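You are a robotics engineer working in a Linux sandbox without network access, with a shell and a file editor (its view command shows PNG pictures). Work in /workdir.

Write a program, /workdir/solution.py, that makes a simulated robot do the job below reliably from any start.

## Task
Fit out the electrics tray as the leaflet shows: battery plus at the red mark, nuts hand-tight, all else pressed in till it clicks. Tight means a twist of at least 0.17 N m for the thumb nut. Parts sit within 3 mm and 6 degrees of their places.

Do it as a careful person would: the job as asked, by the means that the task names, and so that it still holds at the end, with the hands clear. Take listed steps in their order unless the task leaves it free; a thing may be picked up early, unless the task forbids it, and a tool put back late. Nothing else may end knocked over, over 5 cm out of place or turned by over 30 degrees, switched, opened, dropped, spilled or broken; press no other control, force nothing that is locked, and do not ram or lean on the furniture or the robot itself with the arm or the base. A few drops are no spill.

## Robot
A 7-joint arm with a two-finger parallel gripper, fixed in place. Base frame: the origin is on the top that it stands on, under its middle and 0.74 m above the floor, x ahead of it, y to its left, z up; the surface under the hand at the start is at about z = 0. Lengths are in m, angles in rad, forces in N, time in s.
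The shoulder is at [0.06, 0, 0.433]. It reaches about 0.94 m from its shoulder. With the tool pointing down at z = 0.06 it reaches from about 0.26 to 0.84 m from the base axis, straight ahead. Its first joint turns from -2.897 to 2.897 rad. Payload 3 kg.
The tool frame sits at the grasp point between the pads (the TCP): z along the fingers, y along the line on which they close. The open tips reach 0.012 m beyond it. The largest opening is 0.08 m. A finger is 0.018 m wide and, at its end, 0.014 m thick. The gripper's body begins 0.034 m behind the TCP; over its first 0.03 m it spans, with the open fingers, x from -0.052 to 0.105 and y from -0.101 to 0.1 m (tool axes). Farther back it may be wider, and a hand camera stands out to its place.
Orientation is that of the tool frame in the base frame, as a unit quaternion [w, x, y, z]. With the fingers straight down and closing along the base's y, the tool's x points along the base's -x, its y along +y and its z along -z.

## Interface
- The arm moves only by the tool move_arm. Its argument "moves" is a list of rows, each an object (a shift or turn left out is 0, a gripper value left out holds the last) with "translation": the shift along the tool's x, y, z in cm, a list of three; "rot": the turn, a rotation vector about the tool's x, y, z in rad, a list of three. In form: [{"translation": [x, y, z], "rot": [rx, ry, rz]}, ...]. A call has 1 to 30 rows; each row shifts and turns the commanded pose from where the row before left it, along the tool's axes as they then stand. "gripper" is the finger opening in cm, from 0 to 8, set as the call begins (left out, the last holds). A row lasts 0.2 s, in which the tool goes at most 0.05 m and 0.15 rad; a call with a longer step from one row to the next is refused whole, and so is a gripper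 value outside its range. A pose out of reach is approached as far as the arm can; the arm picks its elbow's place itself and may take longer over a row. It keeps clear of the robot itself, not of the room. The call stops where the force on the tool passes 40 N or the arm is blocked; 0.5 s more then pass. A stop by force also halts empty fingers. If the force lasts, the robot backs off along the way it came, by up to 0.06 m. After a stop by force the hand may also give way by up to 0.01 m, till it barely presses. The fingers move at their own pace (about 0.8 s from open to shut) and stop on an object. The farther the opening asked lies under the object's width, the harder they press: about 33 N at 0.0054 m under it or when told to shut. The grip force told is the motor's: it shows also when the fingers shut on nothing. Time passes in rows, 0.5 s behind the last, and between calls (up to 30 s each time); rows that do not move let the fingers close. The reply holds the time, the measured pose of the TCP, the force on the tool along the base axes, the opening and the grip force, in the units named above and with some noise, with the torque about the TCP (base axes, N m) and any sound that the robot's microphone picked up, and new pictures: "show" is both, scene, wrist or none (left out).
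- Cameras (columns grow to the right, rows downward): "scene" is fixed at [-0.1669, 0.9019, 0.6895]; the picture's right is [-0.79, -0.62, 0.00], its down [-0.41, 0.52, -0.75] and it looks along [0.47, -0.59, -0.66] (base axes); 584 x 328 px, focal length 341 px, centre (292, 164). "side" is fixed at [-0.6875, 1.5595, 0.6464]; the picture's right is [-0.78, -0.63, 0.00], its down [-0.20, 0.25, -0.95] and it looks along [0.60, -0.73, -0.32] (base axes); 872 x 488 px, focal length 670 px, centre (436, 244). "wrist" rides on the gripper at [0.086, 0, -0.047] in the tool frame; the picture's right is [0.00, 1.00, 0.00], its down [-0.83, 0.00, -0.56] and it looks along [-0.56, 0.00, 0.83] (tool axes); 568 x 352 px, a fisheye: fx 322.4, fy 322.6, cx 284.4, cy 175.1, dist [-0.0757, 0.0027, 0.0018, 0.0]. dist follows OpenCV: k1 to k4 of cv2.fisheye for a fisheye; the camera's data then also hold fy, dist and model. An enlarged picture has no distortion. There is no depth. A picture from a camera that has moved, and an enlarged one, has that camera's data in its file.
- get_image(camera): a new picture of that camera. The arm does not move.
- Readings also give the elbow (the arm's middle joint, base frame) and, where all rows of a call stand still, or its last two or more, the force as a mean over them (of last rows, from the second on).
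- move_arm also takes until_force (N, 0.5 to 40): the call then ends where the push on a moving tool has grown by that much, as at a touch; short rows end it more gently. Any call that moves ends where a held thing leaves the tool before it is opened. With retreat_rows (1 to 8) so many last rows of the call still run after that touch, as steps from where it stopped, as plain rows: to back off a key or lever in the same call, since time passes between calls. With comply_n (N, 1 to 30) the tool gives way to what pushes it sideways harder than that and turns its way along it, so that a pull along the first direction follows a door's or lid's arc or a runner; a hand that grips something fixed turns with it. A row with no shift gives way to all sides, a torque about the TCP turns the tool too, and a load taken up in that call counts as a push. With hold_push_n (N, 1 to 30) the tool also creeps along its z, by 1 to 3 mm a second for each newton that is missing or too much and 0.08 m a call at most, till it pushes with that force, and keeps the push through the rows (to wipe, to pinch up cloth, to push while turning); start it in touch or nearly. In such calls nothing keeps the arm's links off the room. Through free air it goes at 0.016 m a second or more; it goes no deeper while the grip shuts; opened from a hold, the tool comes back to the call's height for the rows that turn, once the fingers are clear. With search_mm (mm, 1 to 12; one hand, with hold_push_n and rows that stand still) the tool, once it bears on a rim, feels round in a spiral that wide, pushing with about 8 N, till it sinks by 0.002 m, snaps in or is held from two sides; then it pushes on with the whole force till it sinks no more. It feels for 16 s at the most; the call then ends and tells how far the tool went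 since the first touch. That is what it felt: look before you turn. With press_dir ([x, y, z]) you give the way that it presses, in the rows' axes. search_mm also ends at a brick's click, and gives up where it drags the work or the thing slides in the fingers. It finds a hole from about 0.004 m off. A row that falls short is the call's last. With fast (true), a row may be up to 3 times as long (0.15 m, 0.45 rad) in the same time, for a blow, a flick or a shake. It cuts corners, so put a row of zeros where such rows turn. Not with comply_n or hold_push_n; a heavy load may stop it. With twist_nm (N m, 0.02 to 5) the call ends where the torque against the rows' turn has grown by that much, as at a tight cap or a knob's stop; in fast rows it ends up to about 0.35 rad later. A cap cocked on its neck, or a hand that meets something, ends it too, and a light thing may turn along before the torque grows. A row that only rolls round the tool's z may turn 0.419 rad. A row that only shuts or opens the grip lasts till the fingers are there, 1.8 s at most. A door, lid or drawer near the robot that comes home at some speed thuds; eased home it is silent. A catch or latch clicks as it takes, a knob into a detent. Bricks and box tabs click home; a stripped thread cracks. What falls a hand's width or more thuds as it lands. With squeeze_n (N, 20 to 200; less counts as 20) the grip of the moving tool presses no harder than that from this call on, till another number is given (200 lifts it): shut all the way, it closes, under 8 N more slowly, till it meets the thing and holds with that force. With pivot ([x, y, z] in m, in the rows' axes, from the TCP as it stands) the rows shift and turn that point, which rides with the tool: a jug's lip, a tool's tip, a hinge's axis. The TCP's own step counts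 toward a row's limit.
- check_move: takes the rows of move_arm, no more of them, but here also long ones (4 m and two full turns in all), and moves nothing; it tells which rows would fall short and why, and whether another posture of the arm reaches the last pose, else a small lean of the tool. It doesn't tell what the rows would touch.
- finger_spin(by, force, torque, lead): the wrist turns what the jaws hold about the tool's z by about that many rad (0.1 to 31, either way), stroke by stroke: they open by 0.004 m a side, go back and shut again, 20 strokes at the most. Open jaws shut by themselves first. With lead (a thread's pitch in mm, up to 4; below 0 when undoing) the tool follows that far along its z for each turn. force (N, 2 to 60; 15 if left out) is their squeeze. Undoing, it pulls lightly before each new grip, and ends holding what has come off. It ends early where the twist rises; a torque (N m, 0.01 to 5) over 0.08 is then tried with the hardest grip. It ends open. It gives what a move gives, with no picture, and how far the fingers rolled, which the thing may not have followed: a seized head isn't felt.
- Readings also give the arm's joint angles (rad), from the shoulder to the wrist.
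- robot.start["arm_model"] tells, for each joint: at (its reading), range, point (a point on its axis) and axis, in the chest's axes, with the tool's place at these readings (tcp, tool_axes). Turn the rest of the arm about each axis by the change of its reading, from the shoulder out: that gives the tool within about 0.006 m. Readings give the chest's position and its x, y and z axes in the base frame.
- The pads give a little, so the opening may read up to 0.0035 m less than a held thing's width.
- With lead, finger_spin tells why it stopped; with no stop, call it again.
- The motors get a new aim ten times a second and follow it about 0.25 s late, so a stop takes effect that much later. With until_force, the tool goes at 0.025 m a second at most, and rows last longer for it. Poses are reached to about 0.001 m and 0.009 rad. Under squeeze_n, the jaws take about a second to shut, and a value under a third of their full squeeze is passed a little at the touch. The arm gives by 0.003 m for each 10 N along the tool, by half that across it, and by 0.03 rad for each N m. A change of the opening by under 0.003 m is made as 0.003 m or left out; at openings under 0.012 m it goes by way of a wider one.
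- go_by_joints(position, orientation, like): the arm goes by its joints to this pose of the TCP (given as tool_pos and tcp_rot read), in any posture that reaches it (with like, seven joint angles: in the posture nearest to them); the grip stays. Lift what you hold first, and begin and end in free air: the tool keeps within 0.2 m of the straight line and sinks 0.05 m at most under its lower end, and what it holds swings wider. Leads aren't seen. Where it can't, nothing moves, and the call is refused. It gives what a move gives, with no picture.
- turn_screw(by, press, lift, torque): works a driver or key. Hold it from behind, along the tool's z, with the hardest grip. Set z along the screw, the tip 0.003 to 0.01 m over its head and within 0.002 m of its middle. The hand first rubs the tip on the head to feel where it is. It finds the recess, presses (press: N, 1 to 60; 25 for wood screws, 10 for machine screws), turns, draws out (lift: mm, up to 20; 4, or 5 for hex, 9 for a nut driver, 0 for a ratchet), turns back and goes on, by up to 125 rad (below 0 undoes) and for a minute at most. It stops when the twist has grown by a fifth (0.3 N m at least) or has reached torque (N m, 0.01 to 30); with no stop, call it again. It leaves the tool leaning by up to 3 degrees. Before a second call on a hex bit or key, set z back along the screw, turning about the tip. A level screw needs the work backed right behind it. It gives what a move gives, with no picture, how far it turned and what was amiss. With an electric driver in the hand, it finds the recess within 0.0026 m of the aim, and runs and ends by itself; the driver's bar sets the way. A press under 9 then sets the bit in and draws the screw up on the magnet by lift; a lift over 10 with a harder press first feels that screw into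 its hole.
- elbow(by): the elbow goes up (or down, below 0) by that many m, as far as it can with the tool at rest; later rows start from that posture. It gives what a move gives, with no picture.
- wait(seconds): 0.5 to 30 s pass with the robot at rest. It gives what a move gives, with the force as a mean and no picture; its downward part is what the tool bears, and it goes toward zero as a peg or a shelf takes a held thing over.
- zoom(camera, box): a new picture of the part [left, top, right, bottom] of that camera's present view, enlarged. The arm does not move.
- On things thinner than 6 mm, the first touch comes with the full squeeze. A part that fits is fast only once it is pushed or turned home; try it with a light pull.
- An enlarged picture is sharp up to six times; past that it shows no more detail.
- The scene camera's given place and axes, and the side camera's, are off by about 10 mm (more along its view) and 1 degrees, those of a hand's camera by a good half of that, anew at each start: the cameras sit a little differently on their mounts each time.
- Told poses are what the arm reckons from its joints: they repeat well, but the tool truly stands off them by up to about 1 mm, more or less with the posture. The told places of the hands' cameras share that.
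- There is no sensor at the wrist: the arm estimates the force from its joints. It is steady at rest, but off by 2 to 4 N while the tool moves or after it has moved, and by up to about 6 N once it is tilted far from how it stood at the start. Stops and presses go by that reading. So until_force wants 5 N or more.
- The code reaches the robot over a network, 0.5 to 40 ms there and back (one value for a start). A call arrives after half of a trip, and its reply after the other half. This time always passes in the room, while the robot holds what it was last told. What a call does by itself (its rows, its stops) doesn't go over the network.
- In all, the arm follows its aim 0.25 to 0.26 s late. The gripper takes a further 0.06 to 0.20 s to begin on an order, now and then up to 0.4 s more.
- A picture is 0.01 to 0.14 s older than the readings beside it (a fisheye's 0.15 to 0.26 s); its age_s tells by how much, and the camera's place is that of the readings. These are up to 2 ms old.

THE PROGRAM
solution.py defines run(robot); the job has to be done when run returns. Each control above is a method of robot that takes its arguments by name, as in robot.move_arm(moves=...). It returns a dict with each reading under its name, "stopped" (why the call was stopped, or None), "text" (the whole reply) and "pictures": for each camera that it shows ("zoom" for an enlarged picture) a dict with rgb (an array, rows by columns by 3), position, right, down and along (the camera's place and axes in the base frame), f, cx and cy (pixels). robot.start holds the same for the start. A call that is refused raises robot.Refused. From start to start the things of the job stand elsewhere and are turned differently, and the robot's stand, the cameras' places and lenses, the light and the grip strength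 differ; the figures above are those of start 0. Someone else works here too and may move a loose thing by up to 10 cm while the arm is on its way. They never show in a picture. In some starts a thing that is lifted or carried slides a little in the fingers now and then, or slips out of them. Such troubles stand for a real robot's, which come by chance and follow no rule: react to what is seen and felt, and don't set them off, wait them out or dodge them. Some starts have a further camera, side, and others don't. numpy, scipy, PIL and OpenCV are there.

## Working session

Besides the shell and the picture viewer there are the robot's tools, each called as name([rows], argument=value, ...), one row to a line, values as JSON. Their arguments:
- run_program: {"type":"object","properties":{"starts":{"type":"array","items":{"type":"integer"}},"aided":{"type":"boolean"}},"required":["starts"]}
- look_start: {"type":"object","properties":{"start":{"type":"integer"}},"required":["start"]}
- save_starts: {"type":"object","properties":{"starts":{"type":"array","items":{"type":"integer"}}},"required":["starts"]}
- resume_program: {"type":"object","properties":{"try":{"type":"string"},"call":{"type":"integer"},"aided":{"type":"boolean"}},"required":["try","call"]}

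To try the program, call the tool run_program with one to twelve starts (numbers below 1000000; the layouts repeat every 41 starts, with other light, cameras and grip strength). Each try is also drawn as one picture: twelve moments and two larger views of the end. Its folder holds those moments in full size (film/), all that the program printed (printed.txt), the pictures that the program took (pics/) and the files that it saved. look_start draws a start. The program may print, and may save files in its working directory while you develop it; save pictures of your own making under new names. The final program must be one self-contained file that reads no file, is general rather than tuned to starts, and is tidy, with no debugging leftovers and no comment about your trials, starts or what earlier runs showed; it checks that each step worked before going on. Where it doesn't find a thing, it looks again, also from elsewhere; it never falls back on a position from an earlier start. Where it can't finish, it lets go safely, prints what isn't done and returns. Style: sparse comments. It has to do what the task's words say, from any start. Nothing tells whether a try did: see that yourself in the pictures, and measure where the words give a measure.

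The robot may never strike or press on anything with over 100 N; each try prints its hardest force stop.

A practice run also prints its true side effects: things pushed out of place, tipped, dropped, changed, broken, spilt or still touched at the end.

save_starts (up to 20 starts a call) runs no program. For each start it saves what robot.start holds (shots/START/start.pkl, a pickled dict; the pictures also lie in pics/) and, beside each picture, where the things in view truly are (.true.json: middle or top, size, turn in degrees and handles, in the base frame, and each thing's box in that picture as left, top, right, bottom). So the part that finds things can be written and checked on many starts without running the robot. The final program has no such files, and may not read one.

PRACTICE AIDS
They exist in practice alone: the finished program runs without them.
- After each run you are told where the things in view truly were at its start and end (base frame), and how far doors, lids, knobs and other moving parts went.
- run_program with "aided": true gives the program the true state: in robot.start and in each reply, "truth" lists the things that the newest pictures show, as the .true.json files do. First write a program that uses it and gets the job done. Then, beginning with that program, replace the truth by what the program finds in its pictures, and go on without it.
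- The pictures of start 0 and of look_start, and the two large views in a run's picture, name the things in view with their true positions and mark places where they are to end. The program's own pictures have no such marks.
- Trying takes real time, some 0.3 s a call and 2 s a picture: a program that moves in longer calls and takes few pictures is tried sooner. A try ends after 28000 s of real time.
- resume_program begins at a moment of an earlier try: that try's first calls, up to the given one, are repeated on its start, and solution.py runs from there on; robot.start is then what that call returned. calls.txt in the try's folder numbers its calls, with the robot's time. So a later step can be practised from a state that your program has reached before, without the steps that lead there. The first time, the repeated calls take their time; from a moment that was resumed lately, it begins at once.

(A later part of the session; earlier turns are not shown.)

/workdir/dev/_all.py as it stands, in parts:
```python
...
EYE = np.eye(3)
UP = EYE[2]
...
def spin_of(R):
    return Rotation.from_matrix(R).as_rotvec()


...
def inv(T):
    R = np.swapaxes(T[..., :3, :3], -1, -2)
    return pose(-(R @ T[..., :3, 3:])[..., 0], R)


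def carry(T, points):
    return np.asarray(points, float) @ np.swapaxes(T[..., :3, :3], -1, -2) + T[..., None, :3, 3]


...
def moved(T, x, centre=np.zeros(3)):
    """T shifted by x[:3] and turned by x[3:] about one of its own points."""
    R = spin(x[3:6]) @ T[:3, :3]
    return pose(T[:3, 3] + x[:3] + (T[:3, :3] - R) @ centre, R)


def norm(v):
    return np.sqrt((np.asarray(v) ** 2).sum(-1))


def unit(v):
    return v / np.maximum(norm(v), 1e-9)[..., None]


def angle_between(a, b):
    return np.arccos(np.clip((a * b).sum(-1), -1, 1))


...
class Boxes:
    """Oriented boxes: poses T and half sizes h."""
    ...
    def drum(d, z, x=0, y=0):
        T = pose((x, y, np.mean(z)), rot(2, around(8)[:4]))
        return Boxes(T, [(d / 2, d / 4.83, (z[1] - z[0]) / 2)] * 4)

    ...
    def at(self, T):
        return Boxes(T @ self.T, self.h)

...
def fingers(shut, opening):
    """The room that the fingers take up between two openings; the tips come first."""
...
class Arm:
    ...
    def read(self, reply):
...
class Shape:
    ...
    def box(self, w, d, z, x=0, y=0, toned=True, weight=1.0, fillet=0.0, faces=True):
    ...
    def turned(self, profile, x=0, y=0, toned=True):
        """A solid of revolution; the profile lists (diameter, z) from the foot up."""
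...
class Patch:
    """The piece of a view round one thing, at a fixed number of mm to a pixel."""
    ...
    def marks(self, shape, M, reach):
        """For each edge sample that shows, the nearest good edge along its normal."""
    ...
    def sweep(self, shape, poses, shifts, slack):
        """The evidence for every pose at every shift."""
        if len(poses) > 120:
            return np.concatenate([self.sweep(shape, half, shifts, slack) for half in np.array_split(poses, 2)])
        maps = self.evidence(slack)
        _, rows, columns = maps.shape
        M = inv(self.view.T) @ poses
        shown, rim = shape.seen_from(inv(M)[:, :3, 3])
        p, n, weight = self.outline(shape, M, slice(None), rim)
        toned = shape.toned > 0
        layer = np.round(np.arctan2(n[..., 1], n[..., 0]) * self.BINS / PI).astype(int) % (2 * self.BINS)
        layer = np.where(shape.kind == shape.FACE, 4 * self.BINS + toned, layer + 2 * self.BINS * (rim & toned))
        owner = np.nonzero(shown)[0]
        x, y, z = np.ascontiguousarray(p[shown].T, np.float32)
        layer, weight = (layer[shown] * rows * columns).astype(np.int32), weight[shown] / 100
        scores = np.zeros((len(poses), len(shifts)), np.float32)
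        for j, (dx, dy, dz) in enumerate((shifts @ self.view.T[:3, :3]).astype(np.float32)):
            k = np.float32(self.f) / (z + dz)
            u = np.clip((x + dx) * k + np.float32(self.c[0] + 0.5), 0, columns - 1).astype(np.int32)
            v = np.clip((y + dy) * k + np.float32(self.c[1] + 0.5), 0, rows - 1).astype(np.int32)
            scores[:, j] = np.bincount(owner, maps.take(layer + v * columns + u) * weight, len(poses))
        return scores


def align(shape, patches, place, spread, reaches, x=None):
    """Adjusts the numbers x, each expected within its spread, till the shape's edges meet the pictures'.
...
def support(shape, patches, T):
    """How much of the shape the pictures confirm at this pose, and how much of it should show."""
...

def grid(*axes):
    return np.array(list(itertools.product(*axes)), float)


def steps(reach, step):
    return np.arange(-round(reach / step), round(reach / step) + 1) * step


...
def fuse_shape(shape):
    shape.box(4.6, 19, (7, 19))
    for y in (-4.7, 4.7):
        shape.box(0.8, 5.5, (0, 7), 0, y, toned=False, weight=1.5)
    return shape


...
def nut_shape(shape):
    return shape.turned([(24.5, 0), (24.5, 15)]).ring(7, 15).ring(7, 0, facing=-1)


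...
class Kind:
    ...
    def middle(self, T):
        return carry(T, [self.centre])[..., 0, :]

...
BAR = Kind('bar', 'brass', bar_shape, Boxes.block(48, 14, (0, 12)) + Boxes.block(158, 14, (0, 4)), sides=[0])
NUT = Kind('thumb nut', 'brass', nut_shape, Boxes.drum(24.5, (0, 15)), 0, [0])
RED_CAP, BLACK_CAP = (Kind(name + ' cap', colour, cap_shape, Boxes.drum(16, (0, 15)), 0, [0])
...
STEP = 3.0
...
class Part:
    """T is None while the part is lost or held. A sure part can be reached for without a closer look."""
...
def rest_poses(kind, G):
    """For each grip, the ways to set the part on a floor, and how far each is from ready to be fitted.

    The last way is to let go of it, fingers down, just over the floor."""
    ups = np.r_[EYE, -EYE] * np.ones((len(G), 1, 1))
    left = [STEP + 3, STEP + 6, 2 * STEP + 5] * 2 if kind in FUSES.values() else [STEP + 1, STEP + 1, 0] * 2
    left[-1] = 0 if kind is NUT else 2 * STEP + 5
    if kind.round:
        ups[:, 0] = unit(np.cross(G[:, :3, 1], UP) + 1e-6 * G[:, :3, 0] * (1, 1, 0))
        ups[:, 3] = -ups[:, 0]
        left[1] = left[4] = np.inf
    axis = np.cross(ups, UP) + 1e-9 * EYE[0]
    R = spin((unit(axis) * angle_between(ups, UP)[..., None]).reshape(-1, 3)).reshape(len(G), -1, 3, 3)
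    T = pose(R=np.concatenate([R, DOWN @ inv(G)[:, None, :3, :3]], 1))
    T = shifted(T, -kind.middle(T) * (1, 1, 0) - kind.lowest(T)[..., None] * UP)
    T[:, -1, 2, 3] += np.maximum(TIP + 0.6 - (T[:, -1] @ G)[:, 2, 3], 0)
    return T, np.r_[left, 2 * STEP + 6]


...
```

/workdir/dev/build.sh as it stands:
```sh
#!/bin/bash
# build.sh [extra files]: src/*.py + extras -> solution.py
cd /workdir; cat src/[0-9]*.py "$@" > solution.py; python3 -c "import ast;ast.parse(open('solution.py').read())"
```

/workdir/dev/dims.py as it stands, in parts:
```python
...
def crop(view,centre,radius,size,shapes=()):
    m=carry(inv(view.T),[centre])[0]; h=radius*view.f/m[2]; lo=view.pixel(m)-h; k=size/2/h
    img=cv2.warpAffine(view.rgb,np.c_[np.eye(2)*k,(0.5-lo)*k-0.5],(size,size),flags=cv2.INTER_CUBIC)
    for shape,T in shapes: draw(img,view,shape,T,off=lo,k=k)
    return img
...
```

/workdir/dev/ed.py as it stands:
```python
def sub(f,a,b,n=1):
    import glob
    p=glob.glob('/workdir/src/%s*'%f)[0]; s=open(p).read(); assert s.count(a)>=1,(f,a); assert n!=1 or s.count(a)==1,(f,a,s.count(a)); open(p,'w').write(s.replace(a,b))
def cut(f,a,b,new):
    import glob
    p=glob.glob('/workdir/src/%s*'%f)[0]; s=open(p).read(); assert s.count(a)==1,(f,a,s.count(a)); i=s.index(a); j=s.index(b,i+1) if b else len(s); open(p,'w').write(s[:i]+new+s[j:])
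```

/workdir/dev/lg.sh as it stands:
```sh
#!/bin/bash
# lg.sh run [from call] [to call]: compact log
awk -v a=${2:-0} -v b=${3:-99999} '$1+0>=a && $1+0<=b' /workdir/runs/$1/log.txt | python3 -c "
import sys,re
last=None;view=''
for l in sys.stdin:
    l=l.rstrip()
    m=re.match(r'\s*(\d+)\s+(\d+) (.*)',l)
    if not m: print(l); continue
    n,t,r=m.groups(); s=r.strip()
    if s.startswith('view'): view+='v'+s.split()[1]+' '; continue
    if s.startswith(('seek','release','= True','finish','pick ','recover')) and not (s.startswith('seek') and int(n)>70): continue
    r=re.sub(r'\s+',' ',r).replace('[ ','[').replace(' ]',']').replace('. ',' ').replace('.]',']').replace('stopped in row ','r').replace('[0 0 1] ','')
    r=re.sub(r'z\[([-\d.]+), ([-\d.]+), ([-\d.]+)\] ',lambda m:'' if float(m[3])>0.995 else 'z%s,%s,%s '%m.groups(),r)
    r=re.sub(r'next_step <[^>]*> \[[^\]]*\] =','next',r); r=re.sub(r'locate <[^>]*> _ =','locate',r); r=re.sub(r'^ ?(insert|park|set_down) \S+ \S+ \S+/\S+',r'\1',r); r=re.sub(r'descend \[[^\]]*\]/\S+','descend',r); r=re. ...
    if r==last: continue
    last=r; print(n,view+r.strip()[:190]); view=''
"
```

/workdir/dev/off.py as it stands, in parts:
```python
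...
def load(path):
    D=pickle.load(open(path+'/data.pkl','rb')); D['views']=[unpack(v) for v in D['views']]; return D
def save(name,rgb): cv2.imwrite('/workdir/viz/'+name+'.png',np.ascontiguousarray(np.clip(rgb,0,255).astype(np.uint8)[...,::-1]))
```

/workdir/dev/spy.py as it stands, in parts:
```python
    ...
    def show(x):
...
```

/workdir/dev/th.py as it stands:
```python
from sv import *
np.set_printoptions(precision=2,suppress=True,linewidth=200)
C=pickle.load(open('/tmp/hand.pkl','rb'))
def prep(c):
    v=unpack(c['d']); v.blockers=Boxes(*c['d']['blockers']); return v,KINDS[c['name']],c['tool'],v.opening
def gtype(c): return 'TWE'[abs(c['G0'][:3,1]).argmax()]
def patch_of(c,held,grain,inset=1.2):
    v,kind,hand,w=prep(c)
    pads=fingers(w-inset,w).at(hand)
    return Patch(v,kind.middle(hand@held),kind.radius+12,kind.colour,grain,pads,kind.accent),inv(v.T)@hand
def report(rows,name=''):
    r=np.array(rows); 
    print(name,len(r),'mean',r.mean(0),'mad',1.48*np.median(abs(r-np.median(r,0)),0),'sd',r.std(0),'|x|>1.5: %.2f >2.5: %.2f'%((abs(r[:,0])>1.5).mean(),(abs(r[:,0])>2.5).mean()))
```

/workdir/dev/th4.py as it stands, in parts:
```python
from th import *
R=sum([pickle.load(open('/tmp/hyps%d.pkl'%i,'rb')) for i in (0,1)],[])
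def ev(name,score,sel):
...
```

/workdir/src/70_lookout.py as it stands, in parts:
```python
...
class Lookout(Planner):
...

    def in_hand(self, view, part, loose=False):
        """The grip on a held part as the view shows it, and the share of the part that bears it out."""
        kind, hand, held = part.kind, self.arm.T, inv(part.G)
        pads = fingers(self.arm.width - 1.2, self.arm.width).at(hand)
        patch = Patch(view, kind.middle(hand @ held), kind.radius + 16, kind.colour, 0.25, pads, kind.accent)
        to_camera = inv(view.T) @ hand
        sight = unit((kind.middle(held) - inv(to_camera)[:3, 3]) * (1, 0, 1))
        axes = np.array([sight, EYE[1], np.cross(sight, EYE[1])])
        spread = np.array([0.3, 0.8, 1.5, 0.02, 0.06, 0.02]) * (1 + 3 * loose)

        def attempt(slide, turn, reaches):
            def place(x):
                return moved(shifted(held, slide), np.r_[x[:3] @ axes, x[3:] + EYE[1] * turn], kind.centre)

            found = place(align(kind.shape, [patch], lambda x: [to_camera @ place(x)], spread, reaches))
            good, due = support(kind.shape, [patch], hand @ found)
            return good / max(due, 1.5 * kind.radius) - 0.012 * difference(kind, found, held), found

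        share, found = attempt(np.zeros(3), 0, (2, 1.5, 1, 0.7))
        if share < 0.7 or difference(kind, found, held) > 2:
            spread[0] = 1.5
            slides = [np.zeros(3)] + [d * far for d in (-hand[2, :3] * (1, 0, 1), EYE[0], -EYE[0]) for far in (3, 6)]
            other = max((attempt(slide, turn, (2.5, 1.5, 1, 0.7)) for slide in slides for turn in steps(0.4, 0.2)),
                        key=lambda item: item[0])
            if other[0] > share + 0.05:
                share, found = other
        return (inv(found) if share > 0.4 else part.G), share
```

```bash
cd /workdir/dev; cat > th5.py <<'E'
from th3 import *
R=sum([pickle.load(open('/tmp/hyps%d.pkl'%i,'rb')) for i in (0,1)],[])
score=lambda H:H[:,4]+H[:,5]-.04*norm(H[:,6:9:2])-.8*abs(H[:,9])
res={};ims=[]
for c,e0,H in R:
    if c['pick'][1]: continue
    up=angle_between((c['tool']@inv(c['G']))[:3,2],UP)<0.05
    h=H[score(H).argmax()]; res.setdefault(gtype(c)+'ou'[int(up)]+'fl'[c['pick'][2]>0],[]).append(np.r_[h[:3],abs(h[3]-c['tilt'])])
    if up and abs(h[0])>2 and c['pick'][2]<2:
        o=H[norm(H[:,:3]).argmin()]
        print(c['run'][9:],c['i'],gtype(c),c['pick'][2],'e0',e0.round(1),'err',h[:3].round(1),'tilt %.0f/%d'%(h[3],c['tilt']),h[4:6],'oracle',o[:3].round(1),o[3].round(),o[4:6])
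        cc=next(x for x in C if x['run']==c['run'] and x['i']==c['i']); v,kind,hand,w=prep(cc); held=inv(c['G0'])
        f=moved(held,np.r_[h[6:9],0,h[9],0],kind.centre); im=crop(v,carry(hand,[c['true']])[0],13,390,[(kind.shape,hand@f)]); cv2.putText(im,'%s %d'%(c['run'][9:],c['i']),(5,18),0,0.6,(255,255,0),2); ims.append(im)
for k in sorted(res): report(res[k],k)
ims=(ims+[ims[0]*0]*12)[:12]
save('a',np.vstack([np.hstack(ims[i:i+4]) for i in (0,4,8)]))
E
export OMP_NUM_THREADS=1 OPENBLAS_NUM_THREADS=1; python3 th5.py
```

```text
49 59 W 0 e0 [-2.2  1.   1.7] err [-2.3  2.   0.9] tilt 0/2 [0.61 0.68] oracle [-1.   1.9 -0.2] 8.0 [0.55 0.6 ]
49 86 W 0 e0 [-5.   1.1  1.4] err [-3.7  1.2  1.5] tilt 9/7 [0.68 0.34] oracle [-3.2  1.2  0.8] 1.0 [0.64 0.29]
49 109 W 0 e0 [ 0.4 -0.4 -0.2] err [ 2.2 -1.3  0.2] tilt 10/12 [0.85 0.8 ] oracle [ 0.1 -0.8 -0.8] 1.0 [0.56 0.3 ]
57 46 T 0 e0 [ 2.   1.8 -1.1] err [ 2.1  1.7 -0.5] tilt 0/1 [0.58 0.46] oracle [ 0.3  1.6 -1.7] 16.0 [0.67 0.37]
57 87 T 1 e0 [-2.8 -0.3  0.4] err [-2.  -0.3  1.1] tilt 1/1 [0.69 0.39] oracle [-1.3 -0.4  0.3] 18.0 [0.69 0.28]
67 24 T 1 e0 [-1.4  1.   1.1] err [-2.7  0.   1.7] tilt 22/32 [0.7  0.53] oracle [-1.5 -0.   0.5] 39.0 [0.62 0.49]
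81 27 T 0 e0 [-3.3 -0.8  0.3] err [-3.4 -0.2  2.1] tilt 0/1 [0.63 0.43] oracle [-1.5 -0.3  0.3] 17.0 [0.64 0.48]
81 64 W 0 e0 [ 1.8  1.8 -0.2] err [2.7 1.8 1.9] tilt 17/2 [0.84 0.69] oracle [ 0.4  1.6 -0. ] 18.0 [0.56 0.51]
104 33 W 0 e0 [ 2.5  0.3 -3.2] err [ 2.4  0.6 -4.7] tilt 0/90 [0.75 0.59] oracle [1.3 0.2 2.1] 17.0 [0.51 0.55]
49 60 W 1 e0 [-1.5  1.6  1.5] err [-2.5  2.5  1. ] tilt 1/5 [0.58 0.71] oracle [-0.7  2.5 -0.7] 18.0 [0.48 0.59]
49 87 W 1 e0 [-4.3  0.7  0.6] err [-2.4  1.6  0.4] tilt 2/4 [0.86 0.7 ] oracle [-1.8  0.7  0.9] 7.0 [0.65 0.25]
57 68 W 0 e0 [ 0.6  1.7 -1.8] err [ 2.2  1.3 -1.8] tilt 0/2 [0.85 0.73] oracle [ 0.7  1.3 -0.2] 7.0 [0.82 0.67]
81 67 W 0 e0 [ 2.3 -1.7 -1.2] err [ 2.1 -0.7 -2.1] tilt 1/2 [0.77 0.59] oracle [ 0.6 -0.7 -0.7] 0.0 [0.78 0.49]
Eof 24 mean [-1.08 -0.    0.51  0.89] mad [1.05 0.76 0.77 0.62] sd [1.18 0.65 0.74 0.93] |x|>1.5: 0.38 >2.5: 0.08
Tof 3 mean [ 0.51  0.48 -0.01  0.88] mad [1.31 1.02 0.96 0.72] sd [0.91 0.61 0.64 0.86] |x|>1.5: 0.33 >2.5: 0.00
Tol 1 mean [-1.69  0.19  1.   10.42] mad [0. 0. 0. 0.] sd [0. 0. 0. 0.] |x|>1.5: 1.00 >2.5: 0.00
Tuf 28 mean [-0.24 -0.12  0.36  4.21] mad [1.28 1.06 1.02 0.66] sd [ 1.27  1.05  0.98 16.46] |x|>1.5: 0.32 >2.5: 0.04
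Tul 53 mean [-0.57 -0.26  0.06  4.44] mad [0.93 0.61 1.2  3.35] sd [1.43 0.77 1.3  4.15] |x|>1.5: 0.38 >2.5: 0.11
Wof 166 mean [-0.25  0.05 -0.13  2.86] mad [0.75 0.52 0.73 1.03] sd [1.01 0.77 0.84 3.54] |x|>1.5: 0.14 >2.5: 0.03
Wol 21 mean [-0.47  0.06 -0.33  5.1 ] mad [1.51 0.54 0.83 6.41] sd [1.37 0.65 0.97 4.2 ] |x|>1.5: 0.29 >2.5: 0.10
Wuf 112 mean [ 0.13  0.06 -0.07  2.36] mad [0.72 0.43 0.57 0.77] sd [0.99 0.62 0.83 8.55] |x|>1.5: 0.15 >2.5: 0.02
Wul 88 mean [-0.45  0.    0.5   2.64] mad [0.64 0.38 0.62 1.95] sd [0.79 0.59 0.56 3.16] |x|>1.5: 0.14 >2.5: 0.01
```

View /workdir/viz/a.png

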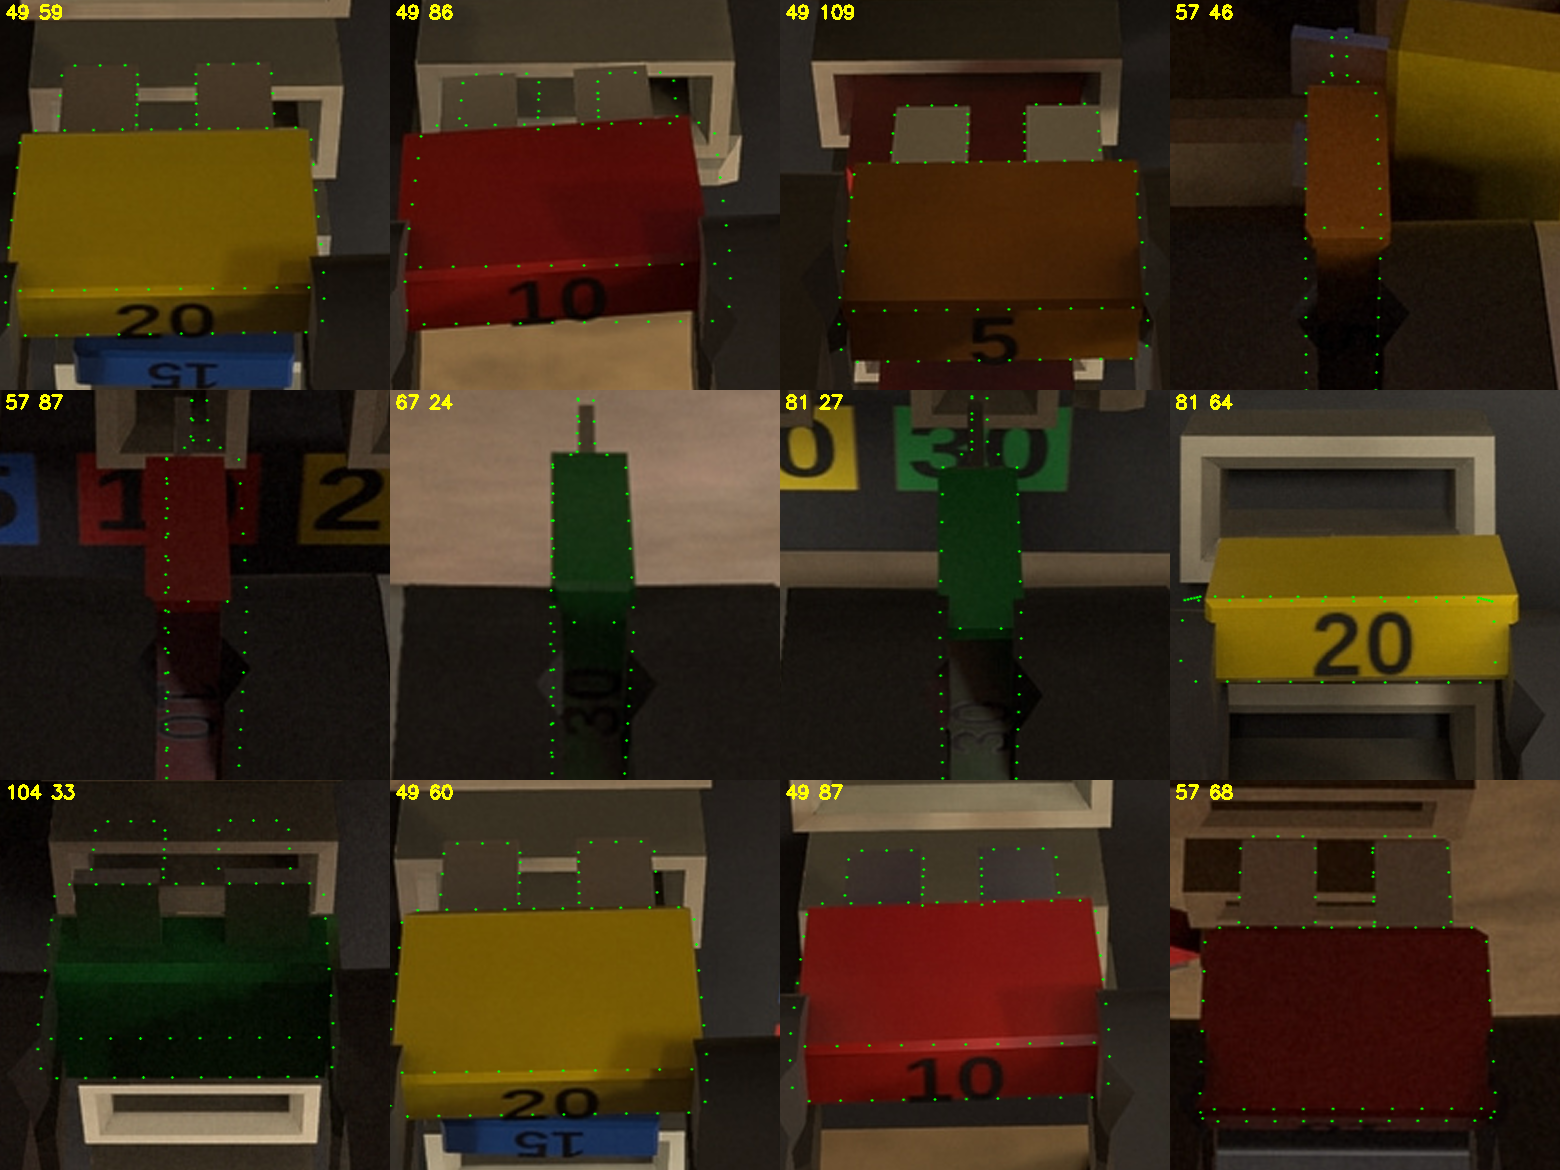

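```bash
cd /workdir; dev/lg.sh 044_start67 700 960 | sed -E 's/\([0-9]+s cpu\)//' | cut -c1-165 | grep -v free_spot | head -80; cat dev/drives.py
```

```text
701 next (4.5 relay P=[-64.1 -161.4 20.9]/y22,t-30 floor w30 )
706 v88 sighted relay True ([-54.2 -159.3 12] z-0.92,-0.38,-0.0 0.84 R) ERR[-1.2 -0.2 -0] tilt 90/90 moved 2.0
710 descend 14.00 = -0.02
713 set_down [relay -100]
717 v89 in_hand 0.88 shift [0.6 1.1 1.1] turn [-0.1 -1.7 0.5] w29.7 ERR[-0.9 0.2 -0.2] tilt 1/1
720 move [-110.3 -159.3 27.6] F [0 0.2 3.9] w29.7 ['r5: UF']
723 next (0.6 relay P=[-96.4 -160.4 34.2]/y-180,t0 Seat-100^0 w30 )
728 v90 sighted relay True ([-98.8 -159.8 19] 0.78 R) ERR[0.2 0 -0] tilt 0/0 moved 1.6
734 descend 14.00 = -0.35
737 insert [relay -100]
742 v91 in_hand 0.45 shift [-0.3 -0.7 -0.4] turn [0.4 -2.2 -0.3] w29.0 ERR[-0.1 -1.6 14.2] tilt 2/3
745 move [-100.9 1.1 77.1] F [0.5 1 0.7] w29.0 ['r6: UF']
746 move [-100.9 1.1 77.1] F [0.6 1.3 1] w29.0 ['r3: UF']
746 drive = 18.63
750 v92 in_hand 0.51 shift [-0.4 -0.2 7.4] turn [0 10.2 -0.2] w29.0 ERR[-0.4 -1.9 7] tilt 9/3
755 move [-101.1 -1.9 75.6] F [1.4 1.5 0.1] w29.0 ['r7: UF']
756 move [-101.6 -1.7 75.7] F [1.4 0.9 -1.2] w29.0 ['r3: UF']
756 drive = 10.59
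757 move [-100.2 -4.1 72.7] F [2.2 0.6 1.1] w29.0 ['the tool went since the first touch: [-0.0027, 0.0009, -0.003]', 'heard: snap', 'r1: it sank and bears again, or 
762 v93 sighted True ([-99.5 1.3 44] 0.71 R) ERR[0.2 -2.3 -1] tilt 0/3 moved 0.7
762 press <relay [-99.5 1.3 44]> [relay -100]
766 move [-99.8 4.5 75.3] F [0.7 -0.6 0.5] w0.0 ['r12: UF']
767 move [-100 4.5 75.2] F [-0.4 -0.1 2.2] w0.0 ['r12: UF']
770 v94 sighted True ([-100.4 3.1 44] 0.83 R) ERR[-0 -1.2 0] tilt 0/0 moved 1.3
770 ###### [relay -35]
770 inspect <relay [254.9 50.9 28.1]>
777 v95 v96 locate ([254.9 49.9 26.8] 0.81 R) ERR[-0.4 -0.3 -1.2] tilt 0/0
777 next (0.8 relay P=[254.9 49.9 42]/y-90,t0 Seat-35^0 w30 )
781 v97 sighted relay True ([255 49.4 26.8] 0.75 R) ERR[-0.2 -0.8 -1.2] tilt 0/0 moved 0.6
784 descend 14.00 = 1.25
787 insert [relay -35]
792 v98 in_hand 0.75 shift [0.4 -0.1 0.3] turn [0.3 1.5 -0] w29.4 ERR[-0.4 1.7 -1.7] tilt 1/1
799 move [-35.9 5.3 59.3] F [4.2 -0.6 0] w29.4 ['heard: snap', 'r12: UF']
799 drive = -1.36
804 v99 sighted True ([-35 2.8 44] 0.89 R) ERR[-0.4 -0.7 -0] tilt 0/2 moved 3.2
804 ###### [flasher 30]
804 next (0.8 flasher P=[319.6 56 41.3]/y-264,t0 Seat30^0 w28 )
809 v100 sighted flasher True ([320.1 50.7 29.6] 0.87 R) moved 1.1
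815 descend 14.00 = -0.18
818 insert [flasher 30]
823 v101 in_hand 0.73 shift [-1.1 0.4 -1.6] turn [-0.4 -2.2 0.2] w27.1
827 move [32 -0.4 56.7] F [3 0.9 -2.5] w27.1 ['heard: snap', 'r10: UF']
828 move [32 -0.4 56.7] F [1.5 1.1 0.4] w27.1 ['r5: UF']
828 drive = 0.90
833 v102 sighted True ([30 4 46] 0.86 R) moved 0.7
833 ###### [regulator 95]
833 next (0.9 regulator P=[344.2 120 37.5]/y-54,t0 Seat95^0 w42 )
838 v103 sighted regulator True ([343.9 120.1 27.8] 0.97 R) ERR[0.2 -0.1 -0.2] tilt 0/0 moved 0.4
841 descend 14.00 = 1.15
844 insert [regulator 95]
848 v104 in_hand 0.62 shift [-1.4 -0.1 -0.2] turn [0.6 -10.3 -0.5] w41.9 ERR[-5.1 0.5 13.8] tilt 10/5
850 move [95.5 -39.3 79.2] F [0.7 0 -0.9] w41.9 ['r2: UF']
850 drive = 24.37
854 v105 in_hand 0.72 shift [-0.1 0.1 -0.1] turn [0.1 0 -0.1] w41.9 ERR[-7.2 1.3 13.9] tilt 0/15
856 move [95.4 -39.6 79.6] F [2.4 -0.6 0.7] w41.9 ['r2: UF']
856 drive = 24.83
857 move [89.3 -38.4 76.3] F [1 -0.1 6.5] w41.9 ['the tool went since the first touch: [0.0054, 0.0037, -0.0029]']
861 v106 in_hand 0.64 shift [-3 -0 -0.2] turn [0 1.3 0.1] w41.9 ERR[-11.5 1.2 12.5] tilt 1/21
863 move [98.7 -39.8 79.9] F [-1.4 1.3 14.9] w41.9 ['r2: UF']
863 drive = 24.83
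867 v107 in_hand 0.64 shift [-0.3 0 -0.6] turn [-0 -0 0.1] w41.9 ERR[-11.7 1.4 11.9] tilt 0/20
869 move [99.1 -40 79.7] F [1.8 0.6 1.9] w41.9 ['r2: UF']
869 drive = 25.14
870 move [94.7 -37.6 78.2] F [-0.7 0.1 -1.3] w41.9 ['the tool went since the first touch: [0.0045, 0.0015, -0.0015]', 'r1: it sank and bears again, or is held from t
874 v108 in_hand 0.63 shift [-0 -0.1 -0.1] turn [-0.2 1 0.1] w41.9 ERR[-12.6 1.6 12] tilt 0/21
876 move [98.2 -40.4 79.2] F [2.1 0.5 -1.8] w41.9 ['r2: UF']
876 drive = 24.82
880 v109 in_hand 0.63 shift [-0 -0.3 -0] turn [-0 0.2 0] w41.9 ERR[-11.6 1.2 12.1] tilt 0/20
882 move [98.8 -40.3 79.7] F [1.7 -0.4 0.9] w41.9 ['r2: UF']
882 drive = 25.43
883 move [96.2 -39.6 77.6] F [2.9 1 7.5] w41.9 ['the tool went since the first touch: [0.0026, 0.0019, -0.0018]']
884 = False
884 ending <regulator None> 42.48 [regulator 95] = (1.2 Seat95^0 )
884 insert [regulator 95]
887 v110 in_hand 0.55 shift [-4.1 -0 -0.5] turn [-0.3 -0.4 0.3] w41.9 ERR[13.1 -0.2 11.8] tilt 0/18
889 move [87.9 -39.4 79.2] F [1 -1.1 2.9] w41.9 ['r2: UF']
889 drive = 24.76
893 v111 in_hand 0.56 shift [-0 0 -0.1] turn [-0.1 0.1 0.2] w41.9 ERR[12.4 0.2 12] tilt 0/18
895 move [85.4 -40.5 79.5] F [0.8 0.8 -0.5] w41.9 ['r2: UF']
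896 move [85.7 -40.2 79.5] F [1.1 1.2 -0.5] w41.9 ['r2: UF']
import sys,re,glob
for run in sys.argv[1:]:
  for f in sorted(glob.glob('/workdir/runs/%s_start*/log.txt'%run)):
    L=open(f).read().split('\n'); out=[]
    for i,l in enumerate(L):
        if ' drive ' in l and 'fuse -' in l and 'cover' not in l and '=' in l:
            d=float(l.split('=')[-1].split()[0]); t=re.search(r',t(-?\d+)',l)[1]
            prev=[x for x in L[i-8:i] if '. move' in x]; h=[x for x in L[i-14:i] if 'in_hand' in x][-1]
            w=re.search(r'w([\d.]+)',h.split('turn')[1])[1]; e=re.search(r'ERR\[(.*?)\] tilt (\S+)',h)
            snap=[x for x in prev[-3:] if 'snap' in x]
            s=[x for x in L[i+1:i+5] if 'sighted' in x] if d<1.5 or snap else []
            F=re.search(r'F \[(.*?)\]',prev[-1])[1].split()[2] if prev else ''
            if float(w)<9: out.append('w%s t%s d%.1f F%s %s%s'%(w,t,d,F,'S' if snap else '',(' z'+re.search(r'ERR\[(.*?)\]',s[0])[1].split()[2]) if s and 'ERR' in s[0] else ''))
    print(f.split('/')[-2],' | '.join(out))
```

```bash
cd /workdir/dev; cat > e.py <<'E'
from ed import *
sub('45','''    shape.box(4.6, 19, (7, 19))
    for y in (-4.7, 4.7):
        shape.box(0.8, 5.5, (0, 7), 0, y, toned=False, weight=1.5)''','''    shape.box(4.55, 19.05, (6.8, 18.5))
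    for y in (-4.7, 4.7):
        shape.box(1, 5.3, (-0.25, 6.8), 0, y, toned=False, weight=1.5)''')
sub('45','shape.turned([(24.5, 0), (24.5, 15)])','shape.turned([(21, 0), (21, 3), (24.5, 3), (24.5, 15)])')
sub('45',"Boxes.drum(24.5, (0, 15)), 0, [0])","Boxes.drum(24.5, (3, 15)) + Boxes.drum(21, (0, 3)), 0, [0])")
sub('62',"    left[-1] = 0 if kind is NUT else 2 * STEP + 5\n","    left[-1] = 2 * STEP + 5\n")
sub('30','''def grid(*axes):''','''def snugness(shape, patch, T, tolerance):
    """How much of the shape's edges lies within the tolerance of the picture's, and how much should show."""
    m = patch.marks(shape, inv(patch.view.T) @ T, 2 * tolerance)
    if not m:
        return 0.0, 0.0
    return (m['weight'] * m['quality'] / (1 + (m['offset'] * m['mm'] / tolerance) ** 2)).sum(), m['weight'].sum()


def grid(*axes):''')
sub('30','k = np.float32(self.f) / (z + dz)','k = np.float32(self.f) / np.maximum(z + dz, 1)')
s=open('/workdir/src/70_lookout.py').read(); i=s.index('    def in_hand(')
open('/workdir/src/70_lookout.py','w').write(s[:i]+'''    def in_hand(self, view, part, loose=False):
        """The grip on a held part, which may have slid or turned, and how well the view bears it out."""
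        kind, hand, held = part.kind, self.arm.T, inv(part.G)
        size = np.clip(kind.radius / 11.5, 1, 2.3)
        pads = fingers(self.arm.width - 1.2, self.arm.width).at(hand)
        patch = Patch(view, kind.middle(hand @ held), kind.radius + 12 * size, kind.colour, 0.15 * size, pads, kind.accent)
        to_camera = inv(view.T) @ hand
        sight = unit((kind.middle(held) - inv(to_camera)[:3, 3]) * (1, 0, 1))
        axes = np.array([sight, EYE[1], np.cross(sight, EYE[1])])

        def attempt(start, reaches=(1.5, 1, 0.6, 0.4)):
            def place(x):
                return moved(start, np.r_[x[:3] @ axes, x[3:]], kind.centre)

            spread = (2.5, 0.8, 0.8, 0.02, 0.04, 0.02)
            found = place(align(kind.shape, [patch], lambda x: [to_camera @ place(x)], spread, np.sqrt(size) * np.array(reaches)))
            counts = support(kind.shape, [patch], hand @ found), snugness(kind.shape, patch, hand @ found, 0.15 * size)
            slide, turn = norm(kind.middle(found) - kind.middle(held)), norm(spin_of(found[:3, :3] @ held[:3, :3].T))
            return (sum(good / max(due, 1.5 * kind.radius) for good, due in counts)
                    - min(0.04 * slide / size, 0.2) - (0.45 if loose else 1.2) * turn), found

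        def best_of_moves(origin, moves):
            return max((attempt(moved(origin, move, kind.centre)) for move in moves), key=lambda item: item[0])

        slides = [(x, 0, 0) for x in steps(7, 2.3) if x] + [(0, 0, z) for z in np.arange(-3, 8, 1.5)]
        turns = steps(0.3, 0.15) if loose else [0]
        found = best_of_moves(held, [np.r_[size * np.array(slide), 0, turn, 0] for slide in slides for turn in turns])[1]
        score, found = best_of_moves(found, [(0, y, 0, 0, turn, 0) for y in steps(1.3, 1.3) for turn in steps(0.12, 0.12)])
        return (inv(found) if score > 0.55 else part.G), score
''')
E
python3 e.py; cat mock.py | head -12; cat > th6.py <<'E'
from th import *
import types,time
R=[]
for c in C[int(sys.argv[1])::2]:
    e0=c['true']-carry(inv(c['G0']),[c['mid']])[0]
    if norm(e0)>22: continue
    v,kind,hand,w=prep(c); part=Part(kind); part.G=c['G0']
    me=types.SimpleNamespace(arm=types.SimpleNamespace(T=hand,width=w)); t0=time.time()
    G,s=Lookout.in_hand(me,v,part,c['pick'][1] or c['pick'][2]>0)
    R.append(({k:v for k,v in c.items() if k!='d'},e0,G,s,time.time()-t0))
pickle.dump(R,open('/tmp/hyps%s.pkl'%sys.argv[1],'wb'))
E
cat > th7.py <<'E'
from th import *
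R=sum([pickle.load(open('/tmp/hyps%d.pkl'%i,'rb')) for i in (0,1)],[]); res={}
for c,e0,G,s,t in R:
    up=angle_between((c['tool']@inv(c['G']))[:3,2],UP)<0.05
    nm=c['name'] if 'A fuse' not in c['name'] else 'fuse '+gtype(c)+'ou'[int(up)]+'fl'[c['pick'][2]>0]
    err=lambda G:np.r_[c['true']-carry(inv(G),[c['mid']])[0],min(20,abs(np.degrees(angle_between((c['tool']@inv(G))[:3,2],UP))-c['tilt']))]
    res.setdefault(nm,[]).append([np.r_[e0,0],err(c['G2']),err(G),[s,t,0,0]])
for k in sorted(res):
    r=np.array(res[k]); f=lambda a:'%.1f %.1f %.1f %.1f (%2d)'%(*np.sqrt((a**2).mean(0)),(norm(a[:,:3])>3).sum())
    print('%-14s %3d prior %s | old %s | new %s | score %s t %.1f'%(k,len(r),f(r[:,0]),f(r[:,1]),f(r[:,2]),np.percentile(r[:,3,0],[2,10,50]),r[:,3,1].mean()))
E
export OMP_NUM_THREADS=1 OPENBLAS_NUM_THREADS=1; time (python3 th6.py 0 & python3 th6.py 1; wait); python3 th7.py
```

```text
# kinematic mock of the robot for planner tests
from off import *
POSES=dict(A=(285,280,-90),B=(235,380,-90),C=(470,68,-135),D=(285,380,-90),E=(285,180,-90),F=(400,-4,-135),G=(380,-235,180),H=(380,-285,180),I=(435,103,-135))
LAY=dict(A=[0,8,11,14,18,28,39,20],B=[1,4,9,34],C=[2,7,10,13,15,22],I=[26],D=[3,5,23,24,31,33,37],E=[6,16,21,25,29,38,40],F=[12,19,30],G=[17,32],H=[36,27,35])
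def board_of(s):
    k=[k for k in LAY if s%41 in LAY[k]][0]; x,y,a=POSES[k]; return pose((x,y,0),rot(2,np.radians(a)))
class Mock:
    class Refused(Exception): pass
    def __init__(s,start=0):
        s.start=pickle.load(open('/workdir/shots/%d/start.pkl'%start,'rb'))
        s.J=Joints(s.start); s.q=np.array(s.start['joint angles']); s.w=0.08; s.log=[]
    def reply(s):
bar             27 prior 1.3 1.1 4.3 0.0 ( 3) | old 1.2 0.6 3.4 1.6 ( 4) | new 1.5 0.6 2.1 1.6 ( 7) | score [1.37 1.47 1.58] t 0.1
battery         12 prior 0.4 1.1 0.7 0.0 ( 0) | old 0.3 0.6 0.7 0.3 ( 0) | new 0.3 0.5 0.7 0.2 ( 0) | score [1.45 1.47 1.49] t 0.2
black cap       14 prior 1.2 0.8 1.3 0.0 ( 0) | old 1.0 0.6 1.1 0.8 ( 0) | new 1.2 0.5 1.5 1.4 ( 0) | score [1.26 1.34 1.42] t 0.1
flasher          1 prior 0.9 0.4 0.3 0.0 ( 0) | old 0.1 0.3 1.2 2.3 ( 0) | new 1.9 0.4 0.7 0.4 ( 0) | score [1.6 1.6 1.6] t 0.1
fuse Eof        25 prior 1.7 1.1 0.6 0.0 ( 3) | old 1.3 0.6 0.7 1.3 ( 1) | new 2.5 0.6 1.5 1.1 (11) | score [1.41 1.47 1.52] t 0.1
fuse Eol         1 prior 2.2 0.6 0.4 0.0 ( 0) | old 1.4 1.2 0.5 0.2 ( 0) | new 2.4 1.4 1.4 0.3 ( 1) | score [1.49 1.49 1.49] t 0.4
fuse Tof         4 prior 1.4 0.8 1.0 0.0 ( 0) | old 1.0 0.8 0.6 1.3 ( 0) | new 2.2 0.8 0.8 3.2 ( 2) | score [1.27 1.32 1.47] t 0.2
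fuse Tol         2 prior 0.9 0.9 0.7 0.0 ( 0) | old 5.3 1.3 1.0 14.1 ( 1) | new 1.4 0.6 1.1 7.1 ( 0) | score [1.25 1.27 1.38] t 0.3
fuse Tuf        28 prior 1.6 1.3 1.1 0.0 ( 5) | old 2.2 1.0 1.1 7.9 ( 6) | new 1.4 0.5 1.8 3.9 ( 4) | score [0.93 1.11 1.42] t 0.1
fuse Tul        53 prior 1.8 1.2 0.9 0.0 ( 8) | old 3.3 0.8 2.1 14.6 (33) | new 2.0 0.5 1.4 6.2 (13) | score [1.12 1.2  1.37] t 0.3
fuse Wof       188 prior 1.8 1.1 1.0 0.0 (16) | old 1.6 0.7 1.1 3.2 (10) | new 1.5 0.7 1.1 3.1 (15) | score [0.78 1.3  1.52] t 0.1
fuse Wol        42 prior 2.6 0.9 1.1 0.0 ( 8) | old 2.5 0.9 1.9 7.3 ( 8) | new 1.6 0.8 1.2 6.1 ( 3) | score [0.8  0.94 1.62] t 0.3
fuse Wuf       112 prior 1.4 0.9 0.9 0.0 ( 8) | old 1.3 0.7 0.9 3.0 ( 7) | new 1.5 0.6 0.9 2.7 ( 8) | score [1.15 1.39 1.55] t 0.1
fuse Wul        88 prior 1.7 0.8 1.1 0.0 (11) | old 1.1 0.6 0.8 6.0 ( 3) | new 0.9 0.5 0.7 2.6 ( 3) | score [1.38 1.45 1.57] t 0.3
ignition unit   32 prior 1.5 1.1 1.3 0.0 ( 4) | old 1.0 0.6 1.1 1.8 ( 3) | new 1.1 0.5 1.0 1.4 ( 0) | score [1.47 1.51 1.61] t 0.1
red cap         15 prior 1.6 1.1 1.4 0.0 ( 2) | old 1.8 0.8 0.9 4.7 ( 1) | new 1.5 0.6 1.1 2.9 ( 1) | score [1.16 1.3  1.43] t 0.1
regulator       41 prior 2.7 1.1 8.1 0.0 (24) | old 4.8 1.0 9.8 10.1 (23) | new 1.9 0.6 4.5 4.0 ( 7) | score [1.12 1.21 1.4 ] t 0.4
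relay           56 prior 2.1 1.2 4.9 0.0 (19) | old 1.9 0.7 3.8 4.1 (12) | new 1.7 0.6 2.1 3.3 ( 4) | score [1.01 1.24 1.47] t 0.2
thumb nut       54 prior 2.7 1.3 3.1 0.0 (21) | old 2.9 1.0 3.0 10.2 (24) | new 2.3 0.8 3.4 9.5 (15) | score [0.69 1.03 1.38] t 0.2
real	1m19.563s
user	2m37.111s
sys	0m0.144s
```

```bash
cd /workdir/dev; export OMP_NUM_THREADS=1 OPENBLAS_NUM_THREADS=1; sed -i 's/^for c in C\[int/C=[c for c in C if c["run"] not in ("044_start49","044_start57","040_start41") and (not os.environ.get("FU") or "A fuse" in c["name"])]\nfor c in C[int/' th6.py; for sp in 2.5 0.8 0.35; do sed -i -E "s/spread = \([0-9.]+, 0.8, 0.8/spread = ($sp, 0.8, 0.8/" ../src/70_lookout.py; ./build.sh; echo $sp; (FU=1 python3 th6.py 0 & FU=1 python3 th6.py 1; wait); python3 th7.py | grep -v "ol   \|Tof" | cut -c1-110; done; head -20 off.py
```

```text
2.5
fuse Eof        21 prior 1.7 1.1 0.6 0.0 ( 2) | old 1.3 0.6 0.7 1.4 ( 1) | new 2.4 0.6 1.5 1.1 ( 9) | score [1
fuse Tuf        17 prior 1.4 1.1 0.9 0.0 ( 1) | old 2.5 0.9 0.9 8.4 ( 3) | new 1.1 0.3 1.1 1.3 ( 1) | score [0
fuse Tul        33 prior 1.5 1.1 0.9 0.0 ( 4) | old 4.0 0.9 1.5 16.8 (23) | new 1.6 0.4 1.2 5.9 ( 5) | score [
fuse Wof       167 prior 1.8 1.0 1.0 0.0 (14) | old 1.6 0.7 1.1 3.2 ( 9) | new 1.6 0.6 1.1 3.0 (14) | score [0
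fuse Wuf       101 prior 1.4 0.9 0.9 0.0 ( 7) | old 1.3 0.6 1.0 3.1 ( 5) | new 1.5 0.4 0.8 2.8 ( 4) | score [1
fuse Wul        84 prior 1.7 0.7 1.1 0.0 (10) | old 1.1 0.4 0.8 6.1 ( 1) | new 0.8 0.3 0.7 2.5 ( 1) | score [1
0.8
fuse Eof        21 prior 1.7 1.1 0.6 0.0 ( 2) | old 1.3 0.6 0.7 1.4 ( 1) | new 1.9 0.6 1.1 1.2 ( 3) | score [1
fuse Tuf        17 prior 1.4 1.1 0.9 0.0 ( 1) | old 2.5 0.9 0.9 8.4 ( 3) | new 1.2 0.3 1.2 1.2 ( 1) | score [0
fuse Tul        33 prior 1.5 1.1 0.9 0.0 ( 4) | old 4.0 0.9 1.5 16.8 (23) | new 1.3 0.4 1.1 5.8 ( 2) | score [
fuse Wof       167 prior 1.8 1.0 1.0 0.0 (14) | old 1.6 0.7 1.1 3.2 ( 9) | new 1.6 0.6 1.1 2.8 ( 7) | score [0
fuse Wuf       101 prior 1.4 0.9 0.9 0.0 ( 7) | old 1.3 0.6 1.0 3.1 ( 5) | new 1.3 0.3 0.8 2.7 ( 2) | score [1
fuse Wul        84 prior 1.7 0.7 1.1 0.0 (10) | old 1.1 0.4 0.8 6.1 ( 1) | new 0.9 0.3 0.7 3.0 ( 1) | score [1
0.35
fuse Eof        21 prior 1.7 1.1 0.6 0.0 ( 2) | old 1.3 0.6 0.7 1.4 ( 1) | new 1.8 0.6 1.1 1.2 ( 3) | score [1
fuse Tuf        17 prior 1.4 1.1 0.9 0.0 ( 1) | old 2.5 0.9 0.9 8.4 ( 3) | new 1.2 0.3 1.2 1.2 ( 2) | score [0
fuse Tul        33 prior 1.5 1.1 0.9 0.0 ( 4) | old 4.0 0.9 1.5 16.8 (23) | new 1.3 0.4 1.1 5.6 ( 2) | score [
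fuse Wof       167 prior 1.8 1.0 1.0 0.0 (14) | old 1.6 0.7 1.1 3.2 ( 9) | new 1.6 0.6 1.0 3.1 ( 8) | score [0
fuse Wuf       101 prior 1.4 0.9 0.9 0.0 ( 7) | old 1.3 0.6 1.0 3.1 ( 5) | new 1.4 0.4 0.8 2.8 ( 2) | score [1
fuse Wul        84 prior 1.7 0.7 1.1 0.0 (10) | old 1.1 0.4 0.8 6.1 ( 1) | new 1.0 0.3 0.8 3.0 ( 2) | score [1
# offline helpers: exec the src, unpack views
import pickle, glob, time, sys
import numpy as np, cv2
def load_src():
    code=''.join(open(f).read() for f in sorted(glob.glob('/workdir/src/[0-9]*.py')))
    open('/workdir/dev/_all.py','w').write(code)
load_src()
sys.path.insert(0,'/workdir/dev')
from _all import *
import _all
def unpack(d):
    v=View.__new__(View); v.__dict__.update(d)
    v.rgb=cv2.imdecode(d['rgb'],1); v.valid=cv2.imdecode(d['valid'],0); v.blockers=Boxes(); v.gains=d.get('gains',np.ones(3,np.float32)); return v
def load(path):
    D=pickle.load(open(path+'/data.pkl','rb')); D['views']=[unpack(v) for v in D['views']]; return D
def save(name,rgb): cv2.imwrite('/workdir/viz/'+name+'.png',np.ascontiguousarray(np.clip(rgb,0,255).astype(np.uint8)[...,::-1]))
```

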